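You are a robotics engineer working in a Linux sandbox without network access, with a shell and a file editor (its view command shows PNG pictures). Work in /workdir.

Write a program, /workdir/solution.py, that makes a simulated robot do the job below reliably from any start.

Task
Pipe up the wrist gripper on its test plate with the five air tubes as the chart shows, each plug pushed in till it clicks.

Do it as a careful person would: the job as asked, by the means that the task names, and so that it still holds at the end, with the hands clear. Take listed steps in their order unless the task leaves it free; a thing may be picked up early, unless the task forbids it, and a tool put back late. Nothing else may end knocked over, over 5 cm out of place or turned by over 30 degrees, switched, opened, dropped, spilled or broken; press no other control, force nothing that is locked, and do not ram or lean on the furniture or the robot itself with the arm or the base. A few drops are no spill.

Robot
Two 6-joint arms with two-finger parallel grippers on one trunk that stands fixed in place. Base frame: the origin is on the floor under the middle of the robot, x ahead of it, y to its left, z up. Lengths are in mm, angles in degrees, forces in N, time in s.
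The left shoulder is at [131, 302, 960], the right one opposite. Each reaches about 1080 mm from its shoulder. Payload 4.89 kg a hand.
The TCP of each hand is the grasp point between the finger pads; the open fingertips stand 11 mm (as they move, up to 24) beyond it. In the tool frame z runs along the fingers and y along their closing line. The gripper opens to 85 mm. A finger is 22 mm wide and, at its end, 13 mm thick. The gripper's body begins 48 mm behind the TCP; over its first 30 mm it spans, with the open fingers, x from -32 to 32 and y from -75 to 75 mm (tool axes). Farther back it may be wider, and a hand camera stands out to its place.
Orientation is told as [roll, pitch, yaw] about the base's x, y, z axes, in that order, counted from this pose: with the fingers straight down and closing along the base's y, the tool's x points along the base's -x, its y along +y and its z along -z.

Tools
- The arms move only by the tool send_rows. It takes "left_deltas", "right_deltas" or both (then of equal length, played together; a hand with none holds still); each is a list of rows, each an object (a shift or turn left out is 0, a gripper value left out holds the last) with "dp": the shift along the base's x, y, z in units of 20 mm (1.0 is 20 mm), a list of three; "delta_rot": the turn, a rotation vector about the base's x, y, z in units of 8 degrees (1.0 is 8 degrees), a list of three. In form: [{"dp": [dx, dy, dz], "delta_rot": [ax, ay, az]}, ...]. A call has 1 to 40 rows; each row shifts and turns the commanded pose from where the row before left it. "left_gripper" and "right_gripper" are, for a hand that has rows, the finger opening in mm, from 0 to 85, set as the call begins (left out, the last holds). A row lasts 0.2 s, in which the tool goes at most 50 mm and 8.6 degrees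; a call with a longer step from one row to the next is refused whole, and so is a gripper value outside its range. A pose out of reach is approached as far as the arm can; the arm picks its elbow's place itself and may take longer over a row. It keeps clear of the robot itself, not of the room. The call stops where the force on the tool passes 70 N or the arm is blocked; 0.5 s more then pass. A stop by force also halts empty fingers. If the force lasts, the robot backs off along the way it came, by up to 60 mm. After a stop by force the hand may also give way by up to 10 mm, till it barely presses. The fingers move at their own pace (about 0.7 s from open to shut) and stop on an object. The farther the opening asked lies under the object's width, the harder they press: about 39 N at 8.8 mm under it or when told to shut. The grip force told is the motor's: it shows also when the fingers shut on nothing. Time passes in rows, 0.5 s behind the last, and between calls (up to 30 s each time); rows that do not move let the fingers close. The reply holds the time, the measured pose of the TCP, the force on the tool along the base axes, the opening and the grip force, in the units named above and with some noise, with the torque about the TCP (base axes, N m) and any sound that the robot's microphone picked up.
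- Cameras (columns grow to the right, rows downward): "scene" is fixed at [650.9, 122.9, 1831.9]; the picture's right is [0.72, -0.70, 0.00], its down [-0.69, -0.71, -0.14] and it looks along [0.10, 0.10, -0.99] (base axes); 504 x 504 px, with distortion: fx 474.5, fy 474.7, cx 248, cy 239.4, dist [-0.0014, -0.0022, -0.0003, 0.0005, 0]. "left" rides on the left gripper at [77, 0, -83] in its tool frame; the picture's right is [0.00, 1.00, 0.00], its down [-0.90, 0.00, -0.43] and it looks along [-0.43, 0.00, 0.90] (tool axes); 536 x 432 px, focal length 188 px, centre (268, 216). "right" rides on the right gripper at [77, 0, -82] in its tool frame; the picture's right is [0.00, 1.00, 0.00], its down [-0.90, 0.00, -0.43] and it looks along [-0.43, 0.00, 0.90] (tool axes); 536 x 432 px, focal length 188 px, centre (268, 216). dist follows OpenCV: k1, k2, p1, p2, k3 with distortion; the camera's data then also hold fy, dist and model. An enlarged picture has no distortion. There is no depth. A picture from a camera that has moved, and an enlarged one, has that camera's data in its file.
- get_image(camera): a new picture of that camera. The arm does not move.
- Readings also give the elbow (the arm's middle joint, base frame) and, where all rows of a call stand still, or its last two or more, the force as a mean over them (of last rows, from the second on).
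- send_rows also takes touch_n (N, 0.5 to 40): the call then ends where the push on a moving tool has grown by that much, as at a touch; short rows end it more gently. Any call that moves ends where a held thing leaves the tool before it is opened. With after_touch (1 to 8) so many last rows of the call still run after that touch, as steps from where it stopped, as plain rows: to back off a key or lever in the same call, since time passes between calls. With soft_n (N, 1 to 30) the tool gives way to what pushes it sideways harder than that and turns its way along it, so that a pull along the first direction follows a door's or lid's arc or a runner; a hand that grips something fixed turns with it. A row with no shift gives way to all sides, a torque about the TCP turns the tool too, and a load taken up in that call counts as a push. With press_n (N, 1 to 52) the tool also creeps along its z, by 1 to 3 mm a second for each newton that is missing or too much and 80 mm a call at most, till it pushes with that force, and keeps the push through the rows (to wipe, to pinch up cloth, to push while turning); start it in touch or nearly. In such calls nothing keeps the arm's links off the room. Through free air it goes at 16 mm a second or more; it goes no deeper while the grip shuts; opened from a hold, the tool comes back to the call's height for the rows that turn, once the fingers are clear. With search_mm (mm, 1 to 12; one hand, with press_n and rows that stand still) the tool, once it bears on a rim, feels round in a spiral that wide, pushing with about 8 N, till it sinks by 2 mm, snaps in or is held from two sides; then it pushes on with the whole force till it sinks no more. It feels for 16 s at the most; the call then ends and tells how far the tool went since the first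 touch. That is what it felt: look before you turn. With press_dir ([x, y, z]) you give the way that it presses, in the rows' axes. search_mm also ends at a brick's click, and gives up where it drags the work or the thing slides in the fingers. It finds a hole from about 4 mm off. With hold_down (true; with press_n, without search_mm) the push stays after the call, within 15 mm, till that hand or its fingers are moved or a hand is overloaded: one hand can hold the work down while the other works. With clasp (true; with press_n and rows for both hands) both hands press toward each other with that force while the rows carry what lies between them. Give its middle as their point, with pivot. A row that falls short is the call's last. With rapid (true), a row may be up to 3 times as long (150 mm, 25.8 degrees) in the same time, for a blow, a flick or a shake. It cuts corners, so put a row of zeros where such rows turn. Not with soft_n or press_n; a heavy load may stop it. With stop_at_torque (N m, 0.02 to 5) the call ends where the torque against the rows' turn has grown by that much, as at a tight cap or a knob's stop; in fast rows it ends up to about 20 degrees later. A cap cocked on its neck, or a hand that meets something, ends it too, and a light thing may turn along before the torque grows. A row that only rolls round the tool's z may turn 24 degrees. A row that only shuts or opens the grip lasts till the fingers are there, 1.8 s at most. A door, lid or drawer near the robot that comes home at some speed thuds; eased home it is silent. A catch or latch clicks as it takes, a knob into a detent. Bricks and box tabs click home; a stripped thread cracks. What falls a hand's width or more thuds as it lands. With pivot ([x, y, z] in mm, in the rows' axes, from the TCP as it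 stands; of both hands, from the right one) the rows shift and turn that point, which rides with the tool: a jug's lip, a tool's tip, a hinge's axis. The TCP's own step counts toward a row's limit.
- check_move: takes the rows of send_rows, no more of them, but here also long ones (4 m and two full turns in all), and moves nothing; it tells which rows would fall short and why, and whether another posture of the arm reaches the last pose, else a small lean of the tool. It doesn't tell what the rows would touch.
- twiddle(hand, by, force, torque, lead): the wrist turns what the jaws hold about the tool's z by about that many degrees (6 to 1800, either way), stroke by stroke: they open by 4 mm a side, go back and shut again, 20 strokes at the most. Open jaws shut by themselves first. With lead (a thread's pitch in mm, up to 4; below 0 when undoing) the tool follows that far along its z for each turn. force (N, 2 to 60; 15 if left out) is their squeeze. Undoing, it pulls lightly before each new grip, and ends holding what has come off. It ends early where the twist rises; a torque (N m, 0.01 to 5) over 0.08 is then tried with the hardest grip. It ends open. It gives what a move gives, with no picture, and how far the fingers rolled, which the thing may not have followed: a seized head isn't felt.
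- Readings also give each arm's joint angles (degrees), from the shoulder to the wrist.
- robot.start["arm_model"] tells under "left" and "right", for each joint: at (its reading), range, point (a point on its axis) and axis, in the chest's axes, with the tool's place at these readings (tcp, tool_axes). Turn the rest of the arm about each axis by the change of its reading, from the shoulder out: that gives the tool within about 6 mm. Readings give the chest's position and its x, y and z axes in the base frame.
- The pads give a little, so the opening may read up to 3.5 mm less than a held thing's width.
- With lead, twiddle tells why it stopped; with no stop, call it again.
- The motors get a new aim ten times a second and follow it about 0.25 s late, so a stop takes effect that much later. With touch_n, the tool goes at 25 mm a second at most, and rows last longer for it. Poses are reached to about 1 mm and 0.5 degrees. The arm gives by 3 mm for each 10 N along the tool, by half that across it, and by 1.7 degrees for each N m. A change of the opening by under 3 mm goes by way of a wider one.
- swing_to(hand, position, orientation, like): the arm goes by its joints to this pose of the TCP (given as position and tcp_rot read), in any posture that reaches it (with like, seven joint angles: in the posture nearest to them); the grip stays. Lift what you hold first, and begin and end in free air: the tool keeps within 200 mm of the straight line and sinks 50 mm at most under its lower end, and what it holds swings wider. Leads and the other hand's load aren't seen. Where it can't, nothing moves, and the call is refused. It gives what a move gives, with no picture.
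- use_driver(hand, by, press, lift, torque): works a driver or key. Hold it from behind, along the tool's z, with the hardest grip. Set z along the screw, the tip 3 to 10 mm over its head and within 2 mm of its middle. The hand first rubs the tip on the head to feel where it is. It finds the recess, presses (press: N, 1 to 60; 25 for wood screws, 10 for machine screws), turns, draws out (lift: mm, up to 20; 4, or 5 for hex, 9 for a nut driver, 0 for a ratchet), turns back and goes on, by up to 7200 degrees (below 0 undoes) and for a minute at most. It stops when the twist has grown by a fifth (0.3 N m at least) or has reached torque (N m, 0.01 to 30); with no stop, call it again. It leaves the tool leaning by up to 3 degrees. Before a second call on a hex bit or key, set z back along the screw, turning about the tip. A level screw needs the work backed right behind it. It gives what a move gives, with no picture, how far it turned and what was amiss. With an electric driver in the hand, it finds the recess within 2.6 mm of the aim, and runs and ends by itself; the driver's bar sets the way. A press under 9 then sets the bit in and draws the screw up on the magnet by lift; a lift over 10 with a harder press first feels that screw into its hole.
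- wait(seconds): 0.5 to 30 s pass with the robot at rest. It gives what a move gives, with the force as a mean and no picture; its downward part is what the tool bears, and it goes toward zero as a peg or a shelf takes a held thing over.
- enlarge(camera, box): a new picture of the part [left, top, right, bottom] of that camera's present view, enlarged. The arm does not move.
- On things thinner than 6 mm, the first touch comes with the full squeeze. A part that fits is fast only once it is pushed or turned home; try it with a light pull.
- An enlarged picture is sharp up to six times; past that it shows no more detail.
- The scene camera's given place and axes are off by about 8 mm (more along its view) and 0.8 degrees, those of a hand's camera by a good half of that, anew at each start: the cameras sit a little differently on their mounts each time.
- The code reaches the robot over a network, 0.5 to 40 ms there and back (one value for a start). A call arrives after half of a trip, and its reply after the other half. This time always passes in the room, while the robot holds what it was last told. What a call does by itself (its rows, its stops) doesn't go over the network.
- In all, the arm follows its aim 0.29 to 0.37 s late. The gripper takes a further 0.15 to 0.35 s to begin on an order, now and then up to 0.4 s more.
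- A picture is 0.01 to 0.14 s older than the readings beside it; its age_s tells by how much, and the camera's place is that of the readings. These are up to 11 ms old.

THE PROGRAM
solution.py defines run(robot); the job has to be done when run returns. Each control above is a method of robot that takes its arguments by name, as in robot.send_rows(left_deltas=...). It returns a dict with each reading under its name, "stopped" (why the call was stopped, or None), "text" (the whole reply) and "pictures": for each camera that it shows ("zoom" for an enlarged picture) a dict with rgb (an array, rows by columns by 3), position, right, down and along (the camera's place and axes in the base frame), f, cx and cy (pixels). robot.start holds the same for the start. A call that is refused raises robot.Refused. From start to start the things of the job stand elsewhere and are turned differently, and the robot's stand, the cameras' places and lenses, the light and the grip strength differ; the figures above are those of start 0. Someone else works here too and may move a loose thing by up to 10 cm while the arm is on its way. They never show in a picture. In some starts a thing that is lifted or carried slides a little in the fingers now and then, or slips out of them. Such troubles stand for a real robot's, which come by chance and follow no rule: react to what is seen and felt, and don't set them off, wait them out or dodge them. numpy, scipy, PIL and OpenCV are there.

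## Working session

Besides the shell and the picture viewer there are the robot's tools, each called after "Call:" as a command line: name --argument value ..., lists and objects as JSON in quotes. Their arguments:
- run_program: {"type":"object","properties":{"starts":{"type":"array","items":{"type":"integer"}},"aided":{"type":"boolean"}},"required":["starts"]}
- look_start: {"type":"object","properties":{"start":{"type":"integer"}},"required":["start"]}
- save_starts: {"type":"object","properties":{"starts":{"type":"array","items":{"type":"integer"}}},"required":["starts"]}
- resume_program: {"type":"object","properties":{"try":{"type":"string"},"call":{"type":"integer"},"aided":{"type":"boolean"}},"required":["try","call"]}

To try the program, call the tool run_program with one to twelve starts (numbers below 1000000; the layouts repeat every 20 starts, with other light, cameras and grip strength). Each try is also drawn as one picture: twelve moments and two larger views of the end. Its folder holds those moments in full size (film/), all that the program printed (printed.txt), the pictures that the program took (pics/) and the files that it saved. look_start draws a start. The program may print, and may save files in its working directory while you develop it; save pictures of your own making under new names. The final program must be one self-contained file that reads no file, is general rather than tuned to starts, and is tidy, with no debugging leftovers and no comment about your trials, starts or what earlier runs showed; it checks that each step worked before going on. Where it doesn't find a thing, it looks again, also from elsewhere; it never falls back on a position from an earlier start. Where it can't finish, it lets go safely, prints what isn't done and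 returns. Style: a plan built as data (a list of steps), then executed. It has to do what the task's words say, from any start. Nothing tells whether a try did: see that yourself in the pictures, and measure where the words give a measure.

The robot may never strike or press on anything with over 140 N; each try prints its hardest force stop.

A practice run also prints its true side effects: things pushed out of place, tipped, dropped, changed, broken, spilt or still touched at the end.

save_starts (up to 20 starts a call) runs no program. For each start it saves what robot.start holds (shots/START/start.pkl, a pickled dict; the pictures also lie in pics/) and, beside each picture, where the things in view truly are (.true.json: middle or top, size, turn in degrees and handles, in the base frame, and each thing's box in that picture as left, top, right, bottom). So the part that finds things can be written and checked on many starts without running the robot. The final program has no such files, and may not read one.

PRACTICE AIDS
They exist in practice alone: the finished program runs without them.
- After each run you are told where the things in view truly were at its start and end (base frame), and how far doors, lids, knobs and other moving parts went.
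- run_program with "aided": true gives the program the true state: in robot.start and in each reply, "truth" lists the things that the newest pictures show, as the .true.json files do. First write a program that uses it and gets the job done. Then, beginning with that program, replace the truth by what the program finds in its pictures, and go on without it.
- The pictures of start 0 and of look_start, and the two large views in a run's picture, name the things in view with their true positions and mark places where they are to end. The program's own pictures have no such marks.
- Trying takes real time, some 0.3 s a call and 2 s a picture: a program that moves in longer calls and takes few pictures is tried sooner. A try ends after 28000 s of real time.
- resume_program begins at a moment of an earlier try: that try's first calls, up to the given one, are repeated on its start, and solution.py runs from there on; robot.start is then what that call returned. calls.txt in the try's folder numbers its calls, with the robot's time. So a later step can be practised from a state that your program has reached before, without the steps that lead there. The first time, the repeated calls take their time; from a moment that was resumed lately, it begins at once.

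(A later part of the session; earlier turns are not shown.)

```bash
cd /workdir && sed -n 1,420p src/e_job.py
```

```text
# Camera poses for the surveys: heading, tilt, spin about the line of sight, distance.
SURVEYS = {
    'left': [(0, 35, 0, 330), (0, 40, 60, 260), (30, 40, 0, 240), (0, 58, 0, 260), (-30, 40, 0, 240),
             (0, 40, -60, 260), (0, 45, 0, 230), (0, 20, 0, 160), (0, 15, 0, 260)],
    'right': [(10, 45, 0, 300), (35, 40, 0, 250), (20, 45, 50, 290), (20, 58, 0, 250), (20, 45, -50, 290)],
}
# Places from which the left camera overlooks the bench; the first two show all of it, the third one faces the rig.
LOOKOUTS = np.array([(-135, 260, 320), (-135, -190, 320), (-190, 10, 330), (-110, 380, 360), (-170, -280, 380)], float)

FINGERTIP, FINGER_HALF_WIDTH = 23.6, 11.0
OPENING, TUBE_OPENING = 20.0, 12.0
BARREL_WIDTHS, TUBE_WIDTHS = (11, 15.4), (0.8, 5.5)  # what the opening reads when the fingers hold one
LOW, HIGH = 0.8, 4.7  # the fingertips' clearance over a free bench, and over one on which tubes lie
LEANS = (0, 5, 10, 15)  # how far the hand may lean forward against a plug that it takes
LOOK_HEIGHT = 85.0
SHED_HEIGHT = 230.0  # no loop of tube that clings to a finger can follow it so high
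DRAG_HEIGHT, OFF_RIG_HEIGHT, HOIST_HEIGHT = 15.0, 65.0, 205.0  # by so much a pinched tube is lifted
STAND_OFF, FREE_DEPTH = 8.0, 6.5  # a stem waits so far before a bore, and goes so far into it without force
OVERDRIVE = 8.0  # so far beyond a stop the hand is sent, to push on it with some 25 N


def box_points(low, high):
    return grid(*[np.linspace(a, b, int((b - a) / 9) + 2) for a, b in zip(low, high)]).reshape(-1, 3)


def hand_bulk(opening):
    """Points that fill the hand, in tool axes: fingers, knuckles, links, body, connector and camera."""
    finger, knuckle, link = opening / 2 + np.array([13, 33, 63])
    return np.concatenate([box_points(*box) for box in (
        ((-11, -finger, -13), (11, finger, FINGERTIP)), ((-13, -knuckle, -36), (13, knuckle, -13)),
        ((-14, -link, -95), (14, link, -36)), ((-38, -40, -160), (38, 40, -50)), ((-57, -25, -120), (-35, 25, -85)),
        ((62, -22, -117), (97, 22, -84)))])


HANDS = {opening: hand_bulk(opening) for opening in (OPENING, TUBE_OPENING)}


def floor_under(point, yaw, opening):
    """The height of the bench under the fingertips, or of the gripper's top if they come down on that."""
    corner = np.array([FINGER_HALF_WIDTH, opening / 2 + 13, 0])
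    tips = point * (1, 1, 0) + box_points(-corner, corner) @ turn(0, 0, yaw).T
    return max([BENCH] + [RIG[part][1][2] for part in ('gripper', 'jaws', 'flange') if within(tips, [RIG[part]], 3).any()])


@dataclass
class Sighting:
    score: float
    plugs: list
    view: View


@dataclass
class Grasp:
    arm: Arm
    position: np.ndarray
    axes: np.ndarray
    lean: float
    slack: float  # how much higher the fingers would still take hold


@dataclass
class Pull:
    """A way to move a loose tube: pinch it at point, lift it, take it to goal and turn it by twist."""
    cost: float
    colour: str
    point: np.ndarray
    goal: np.ndarray
    yaw: float
    twist: float
    plug: Plug  # where its plug should then lie
    lift: float
    lead: np.ndarray  # from where, against the goal, the hand comes down


class Space:
    """The room that the rig and the other tubes leave for moving a tube. Its methods rate moves by costs."""

    def __init__(self, view, others, hanging, obstacles):
        self.room, self.hanging, self.obstacles = room_map(view, others), room_map(view, hanging), obstacles

    def nearness(self, points, margin):
        return ramp(self.room(points), margin, 0).mean(-1)

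    def sweeping(self, starts, ends, low=True):
        """For going straight from starts to ends. Only what goes low meets the tubes that lie loose."""
        tracks = np.linspace(starts, ends, 14, axis=1)
        return np.linalg.norm(ends - starts, axis=-1) * (
            3 * low * self.nearness(tracks, 16) + 8 * ramp(self.hanging(tracks), 20, 0).mean(-1)
            + 2 * within(tracks, self.obstacles, 8).mean(-1))

    def lying(self, courses, side):
        """For coming to lie along these courses. A tube that waits for its turn is to keep well to a side (1 or -1)."""
        barrels = courses[:, 1]
        tubes = (600 * self.nearness(courses, 30) + 250 * self.nearness(courses[:, :4], 45)
                 + 120 * ramp(self.room(courses).min(-1), 20, 8))
        fixtures = 30 * within(courses, self.obstacles + BEYOND, 8).sum(-1) + 120 * within(barrels, self.obstacles, 45)
        overhang = 2 * np.maximum(-270 - courses[..., 0].min(-1), 0) + 0.3 * np.abs(barrels[:, 0] + 20)
        in_the_way = 3 * np.maximum(260 - side * courses[..., 1], 0).mean(-1) + 40 * within(courses, [LANE], 25).sum(-1)
        return tubes + fixtures + overhang + abs(side) * in_the_way


def count_near(point, others, distance):
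    return sum(np.linalg.norm((point - other)[:2]) < distance for other in others)


def is_short(colour):
    """Whether a tube can be lifted right off the bench."""
    return TUBE_LENGTHS[colour] < 1.5 * HOIST_HEIGHT


def tube_yaws(course):
    return bearing(np.gradient(course, axis=0))


def bending(course):
    """By how much a course turns to the left in all."""
    return wrap(np.diff(tube_yaws(course))).sum()


def tangling(course, after):
    """The cost of pulls after which a loose tube's two legs lie too close, or would have passed through each other."""
    gaps = np.linalg.norm(after[:, :6, None] - after[:, None, -7:], axis=-1)
    side = np.cross(after[:, 0] - after[:, 2], after[:, -2] - after[:, 1])[:, 2]
    crossed = side * bending(course) > 0
    return 8 * np.maximum(42 - gaps[:, 1].min(-1), 0) + 10 * np.maximum(15 - gaps.min((1, 2)), 0) + 300 * crossed


def list_pulls(colour, course, indices, goals, twists, after, costs, lift, leads):
    yaws = wrap(tube_yaws(course), 180)
    plugs = [Plug(points[0], bearing(points[0] - points[2])) for points in after]
    return [Pull(cost, colour, course[i], goal, yaws[i], twist, plug, lift, lead)
            for cost, i, goal, twist, plug, lead in zip(costs, indices, goals, twists, plugs, leads)
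            if within(plug.front, [HANDY_AREA])]


class Job:
    def __init__(self, robot):
        self.robot, self.frame = robot, Frame()
        self.left, self.right = (Arm(robot, name, self.frame) for name in ('left', 'right'))
        self.arms = [self.left]  # those whose cameras are calibrated
        self.entered = {}  # port: the colour of the plug that sticks in it
        self.clicked = set()
        self.last_seen = {}  # colour: place
        self.pinched = []  # places at which tubes have been pulled
        self.mouth = np.zeros(3)  # of the present step's port
        self.leans = LEANS  # those with which the hand reaches it
        self.random = np.random.default_rng(0)

    # Getting one's bearings

    def wide_pictures(self):
        """One picture of the bench after another, first from the scene camera and then from the left hand."""
        yield self.robot.start['pictures']['scene']
        self.left.park()
        yield self.robot.get_image(camera='scene')['pictures']['scene']
        for side in (150, 0, 300, -150):
            self.left.travel(*self.frame.from_base(self.left.chest + (720, side, 190), DOWN), rest=2)
            yield self.robot.get_image(camera='left')['pictures']['left']

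    def locate_rig(self):
        self.right.park()
        for picture in self.wide_pictures():
            try:
                self.frame.origin, self.frame.axes = spot_rig(picture)
                self.left.mount = np.zeros(6)
                return survey(self.left, SURVEYS['left'], rig_too=True)
            except Trouble as trouble:
                print(f'Looking for the rig: {trouble}.')
        raise Trouble('the rig was not found')

    def calibrate_right(self):
        self.left.park()
        try:
            survey(self.right, SURVEYS['right'], rig_too=False)
            self.arms.append(self.right)
        except Trouble as trouble:
            print(f'Going on with one hand: {trouble}.')
        self.right.park()

    def ports_of(self, colour):
        return [port for port, other in self.entered.items() if other == colour]

    def loose_ends(self, colour):
        return 2 - len(self.ports_of(colour))

    def plugged_boxes(self, colour=None):
        return [(PORTS[port] - (32, 7, 7), PORTS[port] + (0, 7, 7))
                for port in (self.ports_of(colour) if colour else self.entered)]

    def is_clear(self, position, axes, opening=OPENING):
        return not within(position + HANDS[opening] @ axes.T, [*RIG.values(), *BEYOND, *self.plugged_boxes()], 3.0).any()

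    # Finding plugs

    def overlook(self, lookout, middle=None):
        axes = attitude(tilt=8)
        self.left.travel(lookout - axes @ Arm.CAMERA_PLACE, axes, rest=1, grip=85)
        return self.left.look(np.array([lookout[0] + 120, lookout[1] if middle is None else middle, BENCH]), 1.5)

    def loose_plugs(self, view, colour):
        fingers = [(view.position + (70, low, -110), view.position + (110, low + 45, -20)) for low in (-80, 35)]
        screens = [*RIG.values(), *BEYOND, *self.plugged_boxes(colour), *fingers]
        plugs = spot_plugs([view], colour, (0, view.position[1]), (240, 330), [BENCH + RADIUS], screens)
        return [plug for plug in plugs if len(trace_tube(view, colour, plug.at(-31), plug.yaw + 180)) > 4]

    def plugs_on_rig(self, view, colour):
        """The rough poses of plugs that have fallen onto the rig. Their tubes lead to them over its front edge."""
        for y, yaw in grid(np.arange(-168, 169, 24), [0, -40, 40]).reshape(-1, 2):
            crossing = fit_tube(view, colour, np.array([-18, y, 0]), yaw)
            if crossing:
                inward, outward = (trace_tube(view, colour, crossing[0], crossing[1] + way)[:24] for way in (0, 180))
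                if len(inward) > 4 and len(outward) > 10 and not view.hidden(inward, self.plugged_boxes(colour), 4).any():
                    end = view.onto(inward, RIG['gripper'][1][2] + RADIUS)
                    end = end[end[:, 0] < ON_RIG[1][0]][-5:]
                    return [Plug(end[-1], bearing(end[-1] - end[0]), score=0.95)]
        return []

    def sight(self, colour, lookout, phantoms):
        """The likeliest loose plugs of a colour, as seen from a lookout. Each phantom counts against its place."""
        view = self.overlook(lookout)
        plugs = self.loose_plugs(view, colour)
        if (lookout == LOOKOUTS[2]).all():
            plugs += self.plugs_on_rig(view, colour)
        ranks = [(plug.score - 0.2 * count_near(plug.front, phantoms, 15), plug) for plug in plugs]
        ranks = sorted((rank for rank in ranks if rank[0] > 0.5), key=lambda rank: -rank[0])
        return Sighting(ranks[0][0] if ranks else 0, [plug for _, plug in ranks[:self.loose_ends(colour)]], view)

    def search(self, colour, phantoms):
        """Overlooks the bench from one place after another until a tube shows, and then from right above it."""
        side, best = self.last_seen.get(colour, LOOKOUTS[0])[1], Sighting(-1, [], None)
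        for count, lookout in enumerate([*sorted(LOOKOUTS[:2], key=lambda place: abs(place[1] - side)), *LOOKOUTS[2:]]):
            best = max(best, self.sight(colour, lookout, phantoms), key=lambda sighting: sighting.score)
            if best.score > (0.9, 0.8, 0.5)[min(count, 2)]:
                self.last_seen[colour] = best.plugs[0].front
                above = np.clip(best.plugs[0].at(-100), LOOKOUTS[1], LOOKOUTS[0])
                if abs(above[1] - best.view.position[1]) > 150:
                    return max(self.sight(colour, above, phantoms), best, key=lambda sighting: sighting.score > 0)
                break
        return best

    def close_views(self, plug, axes):
        """Two views of a plug from close above it, the second from where the hand goes down."""
        arm, above = self.left, plug.at(HOLD) + (0, 0, LOOK_HEIGHT + 18)
        aside = sorted((above + 100 * side * axes[:, 1] + (0, 0, 25) for side in (1, -1)),
                       key=lambda place: abs(abs(place[1]) - 250))
        aside = [place for place in aside if self.is_clear(place, axes) and arm.reaches(place, axes)]
        arm.travel(aside[0] if aside else above + axes @ (70, 0, -30), axes, rest=1, grip=OPENING)
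        first = arm.look(plug.at(HOLD), 2.5)
        arm.move(above, rest=1)
        return [first, arm.look(plug.at(HOLD), 2.5)]

    def measure(self, views, plug, colour):
        """The exact pose of the plug that was spotted, or None if there is none."""
        level = plug.front[2]
        heights = np.arange(max(level - 18, BENCH + RADIUS), level + 43, 6)
        guesses = spot_plugs(views, colour, plug.at(HOLD)[:2], (55, 55), heights, self.plugged_boxes(colour))
        for guess in sorted(guesses, key=lambda guess: np.linalg.norm(guess.front - plug.front)):
            fits = [fit_plug(start, views, colour) for start in (guess, Plug(guess.at(-27), wrap(guess.yaw + 180)))]
            fitted, match = max(fits, key=lambda fit: fit[1] + 0.1 * fit[0].axes[:, 0] @ plug.axes[:, 0])
            sighted = views[-1].onto(fitted.at(HOLD), level)
            if (match > 0.5 and np.linalg.norm(sighted - plug.at(HOLD)) < 45 and abs(fitted.pitch) < 45
                    and heights[0] - 5 < fitted.at(HOLD)[2] < level + 53):
                if fitted.at(HOLD)[2] < BENCH + RADIUS + 1 and abs(fitted.pitch) < 8:
                    middle = views[-1].onto(fitted.at(HOLD), BENCH + RADIUS)
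                    return Plug(middle - HOLD * heading(fitted.yaw), fitted.yaw)
                sunk = max(BENCH + RADIUS - min(fitted.front[2], fitted.at(-25)[2]), 0)
                return replace(fitted, front=views[-1].onto(fitted.front, fitted.front[2] + sunk))
        return None

    # Taking hold

    def gets_at(self, arm, position, axes, opening):
        spare = 3 * Z * within(position, [ON_RIG], (0, 0, -30))  # the fingertips may touch the gripper's top
        return self.is_clear(position + spare, axes, opening) and arm.reaches(position + LOOK_HEIGHT * Z, axes)

    def barrel_grasp(self, plug, clearance=LOW):
        """The most upright way for the left hand to take a plug by its barrel, or None."""
        floor = floor_under(plug.at(HOLD), plug.yaw, OPENING)
        for lean in self.leans:
            tilt = np.radians(plug.pitch + lean)
            axes = attitude(plug.yaw, plug.pitch + lean)
            room = max(plug.at(HOLD)[2], BENCH + RADIUS) - floor - clearance - FINGER_HALF_WIDTH * abs(np.sin(tilt))
            depth = min(room / np.cos(tilt), 6.1)  # how far the fingertips reach past the plug's axis
            position = plug.at(HOLD) + (depth - FINGERTIP) * axes[:, 2]
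            if depth > 0.5 and self.gets_at(self.left, position, axes, OPENING):
                return Grasp(self.left, position, axes, lean, depth - 1.3)
        return None

    def tube_grasp(self, arm, point, yaw):
        """A way to pinch a tube, or None."""
        floor = floor_under(point, yaw, TUBE_OPENING)
        if point[2] < floor - 3:
            return None
        for lean, depth in ((0, 26), (0, 10), (7, 10)):
            axes = attitude(yaw, lean)
            height = max(floor + 0.5 + 0.12 * lean, point[2] - depth)
            position = np.r_[point[:2], height] - FINGERTIP * axes[:, 2]
            if self.gets_at(arm, position, axes, TUBE_OPENING):
                return Grasp(arm, position, axes, lean, max(point[2], floor + TUBE_RADIUS) - height)
        return None

    def take(self, grasp, opening, widths):
        """Goes down by feel, shuts the fingers, and checks by their gap that they hold the right thing."""
        arm, hover = grasp.arm, grasp.position + 18 * Z
        if not arm.move(hover + 30 * Z, grasp.axes, grip=opening):
            raise Trouble('the hand does not reach it')
        arm.move(hover, step=15, rest=1)
        arm.settle_at(hover, 1.0)
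        arm.nudge(-16.5 * Z, step=5, rest=2, touch_n=8)
        for _ in range(4):
            error = grasp.position - arm.pose[0]
            if arm.force[2] > 4 or abs(error[2]) < 0.4:
                break
            arm.nudge(np.clip(error, -2, 2), rest=2)
        if arm.pose[0][2] - grasp.position[2] > max(grasp.slack, 0.6):
            raise Trouble('the fingers met something on the way down')
        if arm.force[2] > 4:
            arm.nudge((0.3 * arm.force[2] + 0.4) * Z)
        if not widths[0] < arm.grip(0) < widths[1]:
            raise Trouble(f'the fingers shut to {arm.width} mm')

    @staticmethod
    def let_go(arm, opening=OPENING, height=CLEAR_HEIGHT):
        if arm.width < opening - 2:
            arm.grip(opening)
        if arm.aim[0][2] < height:
            arm.move([*arm.aim[0][:2], height], step=25)

    def pick(self, spotted, colour):
        """Takes a plug by its barrel and gives its pose, or None if a closer look shows no plug there."""
        views = self.close_views(spotted, self.barrel_grasp(spotted).axes)
        plug = self.measure(views, spotted, colour)
        if plug:
            crowding = clutter(views, plug.at(HOLD), plug.yaw, (-12, 13), (10, 28), np.min)
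            grasp = (crowding > 0.025 and self.barrel_grasp(plug, HIGH)) or self.barrel_grasp(plug)
            if not grasp or crowding > 0.225:
                raise Trouble('the hand does not get at the plug')
            self.take(grasp, OPENING, BARREL_WIDTHS)
        return plug

    # Freeing plugs that can't be taken where they lie

    def free_course(self, colour, plugs, view):
        """The course of a tube from the tip of a loose plug on, as far as it is free to move, or None."""
        ports, length = self.ports_of(colour), int(TUBE_LENGTHS[colour] / PACE)
        legs = [trace_tube(view, colour, plug.at(-31), plug.yaw + 180) for plug in plugs]
        legs = [leg for leg, plug in zip(legs, plugs) if plug.score > 0.8 or (ports and len(leg) > 9)]
        if ports and not legs:  # the loose end doesn't show, so the tube is followed from its port
            course = trace_tube(view, colour, PORTS[ports[0]] - 40 * X, 180.0)
            legs = [course[-3::-1]] if len(course) > 0.75 * length else []
        if ports or len(legs) == 2:  # each leg ends at the bend, unless it has to make up for the other one
            legs = [leg[:max(length // 2 - 1, 0 if ports else length - 5 - len(other))] for leg, other in zip(legs, legs[::-1])]
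        legs = [np.r_[leg[0] + np.arange(PLUG_POINTS, 0, -1)[:, None] * (leg[0] - leg[2]) / 2, leg] for leg in legs]
        return np.concatenate([leg[::way] for leg, way in zip(legs, (1, -1))]) if legs else None

    def covering_tubes(self, colour, course, view):
        """The free courses of the loose tubes that lie on top of this one. Lifting it would take them along."""
        exposed = course[3:PLUG_POINTS + 17] if self.ports_of(colour) else course[3:-3]
        gaps = interruptions(view, colour, exposed)
        if len(exposed) < PLUG_POINTS + 14:  # it was lost from sight early
            gaps = np.r_[gaps, course[-1:]]
        others = [other for other in other_colours(colour)
                  if self.loose_ends(other) and (room_map(view, [other])(gaps) < 7).any()]
        return {other: theirs for other, theirs in self.courses_of(others, view).items() if cdist(theirs, gaps).min() < 30}

    def courses_of(self, colours, view):
        """The free courses of those of these tubes that show clearly, by colour."""
        courses = {}
        for colour in colours:
            plugs = [plug for plug in self.loose_plugs(view, colour) if plug.score > 0.8][:self.loose_ends(colour)]
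            if plugs and plugs[0].score > 0.85:
                self.last_seen[colour] = plugs[0].front
                courses[colour] = self.free_course(colour, plugs, view)
        return courses

    def pinch_costs(self, course, views, anchored):
        """The cost of pinching a tube at each point of its course."""
        yaws, costs = wrap(tube_yaws(course), 180), np.full(len(course), np.inf)
        for i in range(PLUG_POINTS + 1, len(course) - (1 if anchored else PLUG_POINTS + 1), 2):
            if any(self.tube_grasp(arm, course[i], yaws[i]) for arm in self.arms):
                share = clutter(views, course[i], yaws[i], (-14, 15), (6, 21), np.mean)
                costs[i] = 1500 * share + 200 * ramp(share, 0.01, 0.05) + 150 * count_near(course[i], self.pinched, 20)
        return costs

    def slides(self, colour, course, pinch_costs, space, side, lift):
        """Draws ways to slide a tube over the bench, and rates the likelier ones by where it would come to lie."""
        anchors, contact = [PORTS[port] - 30 * X for port in self.ports_of(colour)], DRAG_HEIGHT / lift
        indices = self.random.integers(len(course), size=20000)
        ways, distances, twists = self.random.uniform((-180, 30, -50), (180, 220, 50), (len(indices), 3)).T
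        goals = course[indices] + distances[:, None] * heading(ways)
        pushed = (heading(ways) @ course.T).max(1) - (heading(ways) * course[indices]).sum(1)
        costs = (pinch_costs[indices] + contact * space.sweeping(course[indices], goals)
                 + 0.8 * np.maximum(pushed - 50, 0))
        costs[~within(goals, [WORK_AREA])] = np.inf
        for anchor in anchors:
            leash = 0.9 * (TUBE_LENGTHS[colour] - PACE * (indices - PLUG_POINTS))
            costs[np.linalg.norm(goals - anchor, axis=1) > leash] = np.inf
        chosen = np.argsort(costs + self.random.uniform(0, 150, len(costs)))[:min(900, np.isfinite(costs).sum())]
        if not len(chosen):
            return []
        indices, goals, twists = indices[chosen], goals[chosen], twists[chosen]
        after = after_pulls(course, anchors, indices, goals - course[indices], twists)
        costs = (costs[chosen] + 0.1 * distances[chosen] + 0.3 * np.abs(twists)
                 + contact * space.sweeping(course[[2]], after[:, 1]) + space.lying(after, side))
        if not anchors:
            costs += space.sweeping(course[[-2]], after[:, -1]) + tangling(course, after)
        return list_pulls(colour, course, indices, goals, twists, after, costs, lift, 0 * goals)

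    def hoists(self, colour, course, pinch_costs, space):
        """Draws ways to lift a short tube over the others and to lay it down on the far left, and rates them."""
        indices = self.random.integers(len(course), size=6000)
        indices = indices[np.isfinite(pinch_costs[indices])]
        xs, ys, twists = self.random.uniform((-160, 260, -40), (60, 450, 40), (len(indices), 3)).T
        goals, bend = np.c_[xs, ys, course[indices, 2]], course[cdist(course, course[[0, -1]]).min(1).argmax()]
        after = np.array([goal + (course[::2] - course[i]) @ turn(0, 0, twist).T
                          for i, goal, twist in zip(indices, goals, twists)])
        off_bend = np.linalg.norm(course[indices] - bend, axis=1)
        costs = (pinch_costs[indices] + 2 * np.abs(off_bend - 45) + 0.3 * np.abs(twists) + 0.8 * (450 - ys)
                 + space.sweeping(course[indices], goals, low=False) + space.lying(after, 1))
        leads = 80 * heading(bearing(course[[0, -1]].mean(0) - bend) + twists)  # the plugs land first and stay there
```

```bash
cd /workdir && sed -n 421,800p src/e_job.py
```

```text
        return list_pulls(colour, course, indices, goals, twists, after, costs, HOIST_HEIGHT, leads)

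    def pulls(self, colour, course, views, waiting):
        """Rated ways to take a tube to a free place."""
        others, anchored = other_colours(colour), bool(self.ports_of(colour))
        hanging = [other for other in others if self.ports_of(other)]
        space = Space(views[0], others, hanging, [RIG['plate'], *self.plugged_boxes()])
        pinch_costs = self.pinch_costs(course, views, anchored)
        if not np.isfinite(pinch_costs).any():
            return []
        side = np.sign(course[[0, -1], 1].sum())
        if within(course[:PLUG_POINTS], [ON_RIG]).any():
            return self.slides(colour, course, pinch_costs, space, side, OFF_RIG_HEIGHT)
        pulls = self.slides(colour, course, pinch_costs, space, waiting * side, DRAG_HEIGHT)
        if waiting and is_short(colour) and not anchored:  # slid along, it is apt to hook into a longer tube's bend
            pulls = [replace(pull, cost=pull.cost + 400) for pull in pulls]
            pulls += self.hoists(colour, course, pinch_costs, space)
        return pulls

    def can_pull(self, grasp, pull):
        shift = (pull.goal + pull.lead - pull.point) * (1, 1, 0)
        way = [(grasp.position + pull.lift * Z + share * shift, turn(0, 0, share * pull.twist) @ grasp.axes)
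               for share in (0, 0.25, 0.5, 0.75, 1)]
        return (all(self.is_clear(*pose, TUBE_OPENING) for pose in way[1:])
                and self.is_clear(way[-1][0] - pull.lead - (pull.lift - DRAG_HEIGHT) * Z, way[-1][1], TUBE_OPENING)
                and grasp.arm.reaches(*way[0]) and grasp.arm.reaches(*way[-1])
                and grasp.arm.reaches(pull.goal + CLEAR_HEIGHT * Z, way[-1][1]))

    def choose_pull(self, pulls, wanted):
        """The first of the pulls that a hand can make, and its grasp."""
        for pull in pulls:
            if pull.colour != wanted or self.barrel_grasp(pull.plug):
                grasps = filter(None, [self.tube_grasp(arm, pull.point, pull.yaw) for arm in self.arms])
                for grasp in sorted(grasps, key=lambda grasp: grasp.lean):
                    if self.can_pull(grasp, pull):
                        return pull, grasp
        return None, None

    def make_pull(self, pull, grasp):
        arm, axes = grasp.arm, turn(0, 0, pull.twist) @ grasp.axes
        arm.travel(grasp.position + LOOK_HEIGHT * Z, grasp.axes, rest=1, grip=TUBE_OPENING)
        found = fit_tube(arm.look(pull.point, 2.5), pull.colour, pull.point, pull.yaw)
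        grasp = found and self.tube_grasp(arm, *found)
        if not grasp:
            raise Trouble('the tube is no longer there')
        self.take(grasp, TUBE_OPENING, TUBE_WIDTHS)
        floor = arm.aim[0][2] + 4
        lifted = arm.nudge(pull.lift * Z, step=5, touch_n=6)
        start = arm.aim[0]
        if lifted and arm.move(np.r_[(pull.goal + pull.lead)[:2], start[2]], axes, step=15, touch_n=10):
            arm.move(np.r_[pull.goal[:2], floor], step=10, touch_n=5)
        else:  # the tube has come taut, or the fingers have caught one that is plugged in
            self.pinched += [pull.point] * 4
            arm.nudge(0.3 * (start - arm.aim[0]), step=15)
            arm.move(np.r_[arm.aim[0][:2], floor], step=10, touch_n=5)
        self.last_seen[pull.colour] = pull.plug.front

    def drag(self, wanted, courses, view, surcharge=lambda pull: 0):
        """Pinches one of these tubes and takes it to a free place. Tells whether it found a way."""
        middle = np.concatenate(list(courses.values()))[:, 1].mean()
        views = [view, self.overlook(view.position - np.copysign(130, view.position[1]) * Y, middle)]
        pulls = [pull for colour, course in courses.items()
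                 for pull in self.pulls(colour, raise_course(course, views, colour), views, colour != wanted)]
        pull, grasp = self.choose_pull(sorted(pulls, key=lambda pull: pull.cost + surcharge(pull)), wanted)
        if not pull:
            return False
        self.pinched.append(pull.point)
        if grasp.arm is self.right:
            self.left.park()
        try:
            self.make_pull(pull, grasp)
        finally:
            self.let_go(grasp.arm, TUBE_OPENING, SHED_HEIGHT if self.entered else CLEAR_HEIGHT)
            if grasp.arm is self.right:
                self.right.park()
        return True

    def clear_lane(self, wanted, view):
        """Pulls a tube aside that would be buried under those that go in before it. Tells whether it did."""
        def is_in_lane(colour, course):
            if is_short(colour):
                return within(course, [LANE], 30).any()
            return within(course[[2, -2][:self.loose_ends(colour)]], [LANE]).any()

        courses = self.courses_of([other for other in other_colours(wanted) if self.loose_ends(other)], view)
        courses = {colour: course for colour, course in courses.items()
                   if len(course) > 7 * self.loose_ends(colour) + 6 and is_in_lane(colour, course)}
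        return bool(courses) and self.drag(wanted, courses, view)

    def make_room(self, wanted):
        for _ in range(3):
            try:
                if not self.clear_lane(wanted, self.overlook(LOOKOUTS[1], LOOKOUTS[1][1] + 40)):
                    return
            except Trouble as trouble:
                print(f'Clearing the bench in front of the rig: {trouble}.')

    def inner_first(self, colour, plugs, view):
        """Of a tube's two loose plugs the one next to the port is to go in first: the other then trails outside.

        The way that the tube bends tells which leg is the left one, since the legs may lie crossed.
        """
        if len(plugs) < 2:
            return plugs
        first, second = plugs
        legs = [trace_tube(view, colour, plug.at(-31), plug.yaw + 180) for plug in plugs]
        side = np.diff([bending(leg[:int(0.75 * TUBE_LENGTHS[colour] / PACE)]) for leg in legs])[0]
        if abs(side) < 120:
            side = (second.front - first.front) @ first.axes[:, 1]
        return plugs if side * ((first.front + second.front) / 2 - self.mouth)[1] > 0 else plugs[::-1]

    def takeable(self, plugs, tried, choosy):
        """Those of a tube's loose plugs that the hand should get at where they lie."""
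        if choosy and len(plugs) == 2:
            plugs = plugs[:1] if np.linalg.norm(plugs[0].at(HOLD) - plugs[1].at(HOLD)) > 25 else []
        return [plug for plug in plugs if self.barrel_grasp(plug) and not count_near(plug.front, tried, 20)]

    def untangle(self, colour, plugs, view, stuck, choosy):
        """Makes a pull if a tube is stuck where it lies, or if another one covers it. Tells whether it did."""
        def surcharge(pull):  # it is best to lift the upper tube off, close to the crossing
            if pull.colour == colour:
                return 0 if stuck else 150
            crossing = course[cdist(course, covering[pull.colour]).min(1).argmin()]
            return 1.5 * max(np.linalg.norm(pull.point - crossing) - 60, 0)

        course = self.free_course(colour, plugs, view)
        if course is None:
            return False
        covering = self.covering_tubes(colour, course, view) if choosy else {}
        return bool(covering or stuck) and self.drag(colour, {colour: course, **covering}, view, surcharge)

    def fetch(self, colour):
        """Ends with a plug of this colour in the left hand, and gives its pose as it was taken."""
        tried, phantoms = [], []  # places at which no plug could be taken, and at which there was none
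        for attempt in range(14):
            sighting, choosy = self.search(colour, phantoms), attempt < 5
            plugs = self.inner_first(colour, sighting.plugs, sighting.view)
            options = self.takeable(plugs, tried, choosy)
            try:
                if attempt < 3 and self.clear_lane(colour, sighting.view):
                    tried = []
                elif self.untangle(colour, options or plugs, sighting.view, not options, choosy):
                    tried = []
                elif options:
                    tried.append(options[0].front)
                    plug = self.pick(options[0], colour)
                    if plug:
                        return plug
                    phantoms.append(options[0].front)
                elif plugs:
                    tried, phantoms = [], phantoms + [plug.front for plug in plugs]
                else:
                    break
            except Trouble as trouble:
                print(f'Taking the {colour} tube: {trouble}.')
                self.let_go(self.left)
        raise Trouble(f'no {colour} plug could be taken')

    # Plugging in

    def carry(self, position, axes=None, step=25, **options):
        arrived = self.left.move(position, axes, step=step, **options)
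        if self.left.width < 10:
            raise Trouble('the plug slipped out of the fingers')
        if not arrived:
            raise Trouble('the hand was stopped on its way')

    @staticmethod
    def hand_pose(held, tip):
        """The hand's pose that lays a held plug level along the ports, its stem's tip at a point."""
        return tip - turn(0, held.pitch, 0) @ held.at(STEM_LENGTH), attitude(tilt=-held.pitch)

    def cruising_height(self, port):
        """The height at which the hand takes a plug over the tubes that are in, to a port."""
        return max(PORTS[other][2] for other in (port, *self.entered)) + 43

    def bring(self, held, port):
        """Carries a plug to the front of a port. It comes in from the side, so that the other end lags behind."""
        position, axes = self.hand_pose(held, PORTS[port] - STAND_OFF * X)
        here, height = self.left.pose[0], self.cruising_height(port)
        corner = np.array([position[0] - 12, here[1], height])
        back = min(here[0], 25) if within(here, [ON_RIG]) else here[0]  # out from under the manifold's ports
        self.carry((back, here[1], max(height, here[2] + 45)), step=15)
        if self.left.reaches(corner + 20 * X, axes):
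            self.carry(corner, axes)
        self.carry((corner[0], position[1], height), axes)
        self.carry(position + 25 * Z, step=15)
        self.carry(position, step=5, touch_n=12)

    def hold_view(self, held):
        """A close view of the plug between the fingers, in the hand's axes: forward, left, up."""
        arm = self.left
        view = arm.look(arm.pose[0] + arm.pose[1] @ DOWN @ held.at(-6), 6)
        view.position, view.axes = arm.camera(np.zeros(3), DOWN)
        return view

    @staticmethod
    def check_hold(view, held, colour):
        """Measures how the plug sits between the fingers now."""
        fitted, match = fit_held(held, view, colour)
        if match < 0.55 or not -24 < fitted.pitch < 14:
            raise Trouble('the plug has slid too far in the fingers')
        shift = (fitted.at(STEM_LENGTH) - held.at(STEM_LENGTH)) * (1, 0, 1)
        sight = unit((held.at(STEM_LENGTH) - view.position) * (1, 0, 1))
        across = shift - (shift @ sight) * sight  # one view tells little about depth
        if np.linalg.norm(across) < 1.2 and np.linalg.norm(shift) < 4 and abs(fitted.pitch - held.pitch) < 3.5:
            return Plug(held.front + across, 0.0, held.pitch)
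        return Plug(fitted.front * (1, 0, 1), 0.0, fitted.pitch)

    def shake_off(self, position, axes, side, duck):
        """Gets a tube on this side of the stem out of the way, by ducking under it or by brushing it aside."""
        brush = [(0, 0, 35), (0, -45 * side, 35), (0, -45 * side, -4), (0, 0, -4)]
        if duck or not self.is_clear(position + brush[2], axes):
            brush = [(-40, 0, 0), (-40, 0, -8), (0, 0, -8)]
        for offset in brush:
            self.carry(position + offset, axes, step=8, touch_n=12)

    def line_up(self, held, colour, port):
        """Holds the plug before a port, with no tube caught under its stem. Gives its pose between the fingers."""
        snags = 0
        for _ in range(5):
            view = self.hold_view(held)
            held, before = self.check_hold(view, held, colour), held
            position, axes = self.hand_pose(held, PORTS[port] - STAND_OFF * X)
            if not self.left.reaches(position + (STAND_OFF + 25) * X, axes):
                raise Trouble('the plug has turned too far in the fingers')
            side = snagged_side(view, held, colour)
            if side and snags < 3:
                self.shake_off(position, axes, side, duck=snags == 1)
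                snags += 1
            elif np.linalg.norm(held.at(STEM_LENGTH) - before.at(STEM_LENGTH)) < 3:
                break
            self.carry(position, axes, step=5)
        return held

    def enter(self, held, colour, port):
        """Puts the plug's stem into a port and pushes it in."""
        arm = self.left
        for attempt in range(3):
            held = self.line_up(held, colour, port)
            position, axes = self.hand_pose(held, PORTS[port])
            self.carry(position - 4 * X, axes, step=5, rest=1)
            arm.settle_at(position - 4 * X, (1.0, 0.4, 0.4))
            if attempt:  # it missed before, so now it feels for the bore
                arm.nudge(0 * X, rest=4, press_n=4, press_dir=list(self.frame.axes[:, 0]), search_mm=5)
                arm.move(arm.aim[0] + (arm.aim[1] - axes) @ DOWN @ held.at(STEM_LENGTH), axes, rest=2)
                inside = (arm.pose[0] - position)[0] > 1.5
            else:
                inside = arm.nudge((4 + FREE_DEPTH) * X, step=1, rest=2, touch_n=7)
            if inside and arm.force[0] > -9:
                self.push(port, position[0] + STEM_LENGTH + OVERDRIVE)
                if port in self.clicked or (arm.pose[0] - position)[0] > 9:
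                    return
            self.carry(arm.aim[0] + (position[0] - STAND_OFF - arm.aim[0][0]) * X, step=3)
            self.carry(position - STAND_OFF * X, axes)
        raise Trouble('the stem did not find the bore')

    def push(self, port, depth):
        """Pushes along the port till the hand is sent to depth, listens for the click, and eases off."""
        arm, clicks = self.left, self.left.clicks
        arm.nudge((depth - arm.pose[0][0]) * X, step=2, rest=2)
        arm.nudge((0.15 * arm.force[0] - 0.5) * X, step=3)
        if arm.clicks > clicks:
            self.clicked.add(port)

    def lay_down(self, port, side):
        """Lays what the left hand holds on the bench beside the rig."""
        arm, axes = self.left, attitude(50 * side)
        spot, height = np.array([-60, 200 * side, BENCH + FINGERTIP + 3]), self.cruising_height(port)
        arm.move((arm.aim[0][0] - 5, arm.aim[0][1], max(height, arm.aim[0][2])), step=10)
        arm.move((*spot[:2], height), axes, step=25)
        arm.move(spot + 25 * Z, step=25)
        arm.move(spot, step=5, touch_n=5)

    def seat_gaps(self, ports):
        """How far the barrels in these ports stand off their mouths; None for one that doesn't show."""
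        middle = np.mean([PORTS[port] for port in ports], 0) - 15 * X
        views = []
        for side in (1, -1):
            self.left.travel(middle + (-10, 50 * side, 120), DOWN, rest=1, grip=85)
            views.append(self.left.look(middle, 2.5 if len(ports) == 1 else 1.5))
        gaps = {}
        for port in ports:
            fits = [fit_plug(Plug(PORTS[port] - gap * X, 0.0), views, self.entered[port]) for gap in (0, 8)]
            plug, match = max(fits, key=lambda fit: fit[1])
            offset = PORTS[port] - plug.front
            gaps[port] = offset[0] if match > 0.35 and np.linalg.norm(offset[1:]) < 4 else None
        return gaps

    def press_home(self, port):
        """Takes a fresh grip on a plug that sticks in its port, and pushes it home."""
        arm, gap = self.left, self.seat_gaps([port])[port]
        if gap is None or gap > STEM_LENGTH:
            del self.entered[port]
            raise Trouble('the plug is not in its port')
        home = PORTS[port] + (HOLD, 0, FINGERTIP - 6)
        arm.travel(home + (-gap, 0, 50), DOWN, grip=OPENING)
        self.take(Grasp(arm, home - gap * X, DOWN, 0, 3), OPENING, BARREL_WIDTHS)
        self.push(port, home[0] + OVERDRIVE + 2)
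        self.let_go(arm)
        if port not in self.clicked:
            gap = self.seat_gaps([port])[port]
            if gap is None or gap > 1.5:
                raise Trouble('the plug did not click')
            self.clicked.add(port)

    def connect(self, colour, port):
        if port not in self.entered:
            self.mouth = PORTS[port]
            self.leans = [lean for lean in LEANS if self.left.reaches(self.mouth + (13, 0, 18), attitude(tilt=lean))]
            plug = self.fetch(colour)
            position, axes = self.left.pose
            forward, _, up = (axes @ DOWN).T @ plug.axes[:, 0]
            held = Plug((axes @ DOWN).T @ (plug.front - position) * (1, 0, 1), 0.0, np.degrees(np.arctan2(up, forward)))
            try:
                self.bring(held, port)
                self.enter(held, colour, port)
            except Trouble:
                if self.left.width > 1.5:
                    self.lay_down(port, np.sign(plug.front[1]))
                raise
            self.entered[port] = colour
            self.let_go(self.left)
        if port not in self.clicked:
            self.press_home(port)

    def inspect(self):
        """Looks over all plugs, and strikes off those that are no longer home. Tubes may hide one that is."""
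        def is_off(gap):
            return self.left.pops + self.right.pops > 0 if gap is None else gap > 3

        for height in sorted({PORTS[port][2] for port in self.clicked}):
            gaps = self.seat_gaps([port for port in PORTS if port in self.clicked and PORTS[port][2] == height])
            for port, gap in gaps.items():
                if is_off(gap) and is_off(self.seat_gaps([port])[port]):
                    self.clicked.remove(port)

    # The whole job

    def open_steps(self, steps):
        return [(colour, port) for colour, port in steps if port not in self.clicked]

    def execute(self, steps):
        """Does the steps in order; one that fails is tried again after the others."""
        for _ in range(3):
            failed = set()
            for colour, port in self.open_steps(steps):
                try:
                    if colour not in failed:
                        self.connect(colour, port)
                except (Trouble, self.robot.Refused) as trouble:
                    print(f'The {colour} tube to {port}: {trouble}.')
                    failed.add(colour)
                    self.let_go(self.left)

    def finish(self):
        for arm in (self.right, self.left):
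            self.let_go(arm)
            arm.park()


def run(robot):
    job, steps = Job(robot), [step for stage in PLAN for step in stage]
    try:
        job.locate_rig()
        job.calibrate_right()
        job.make_room(steps[0][0])
        for stage in PLAN:
            job.execute(stage)
        job.inspect()
        for _ in range(2):
            if job.open_steps(steps):
                job.execute(steps)
                job.inspect()
    except (Trouble, robot.Refused) as trouble:
        print(f'Stopping: {trouble}.')
    finally:
        job.finish()
    for colour, port in job.open_steps(steps):
        print(f'Not done: the {colour} tube to {port}.')
```

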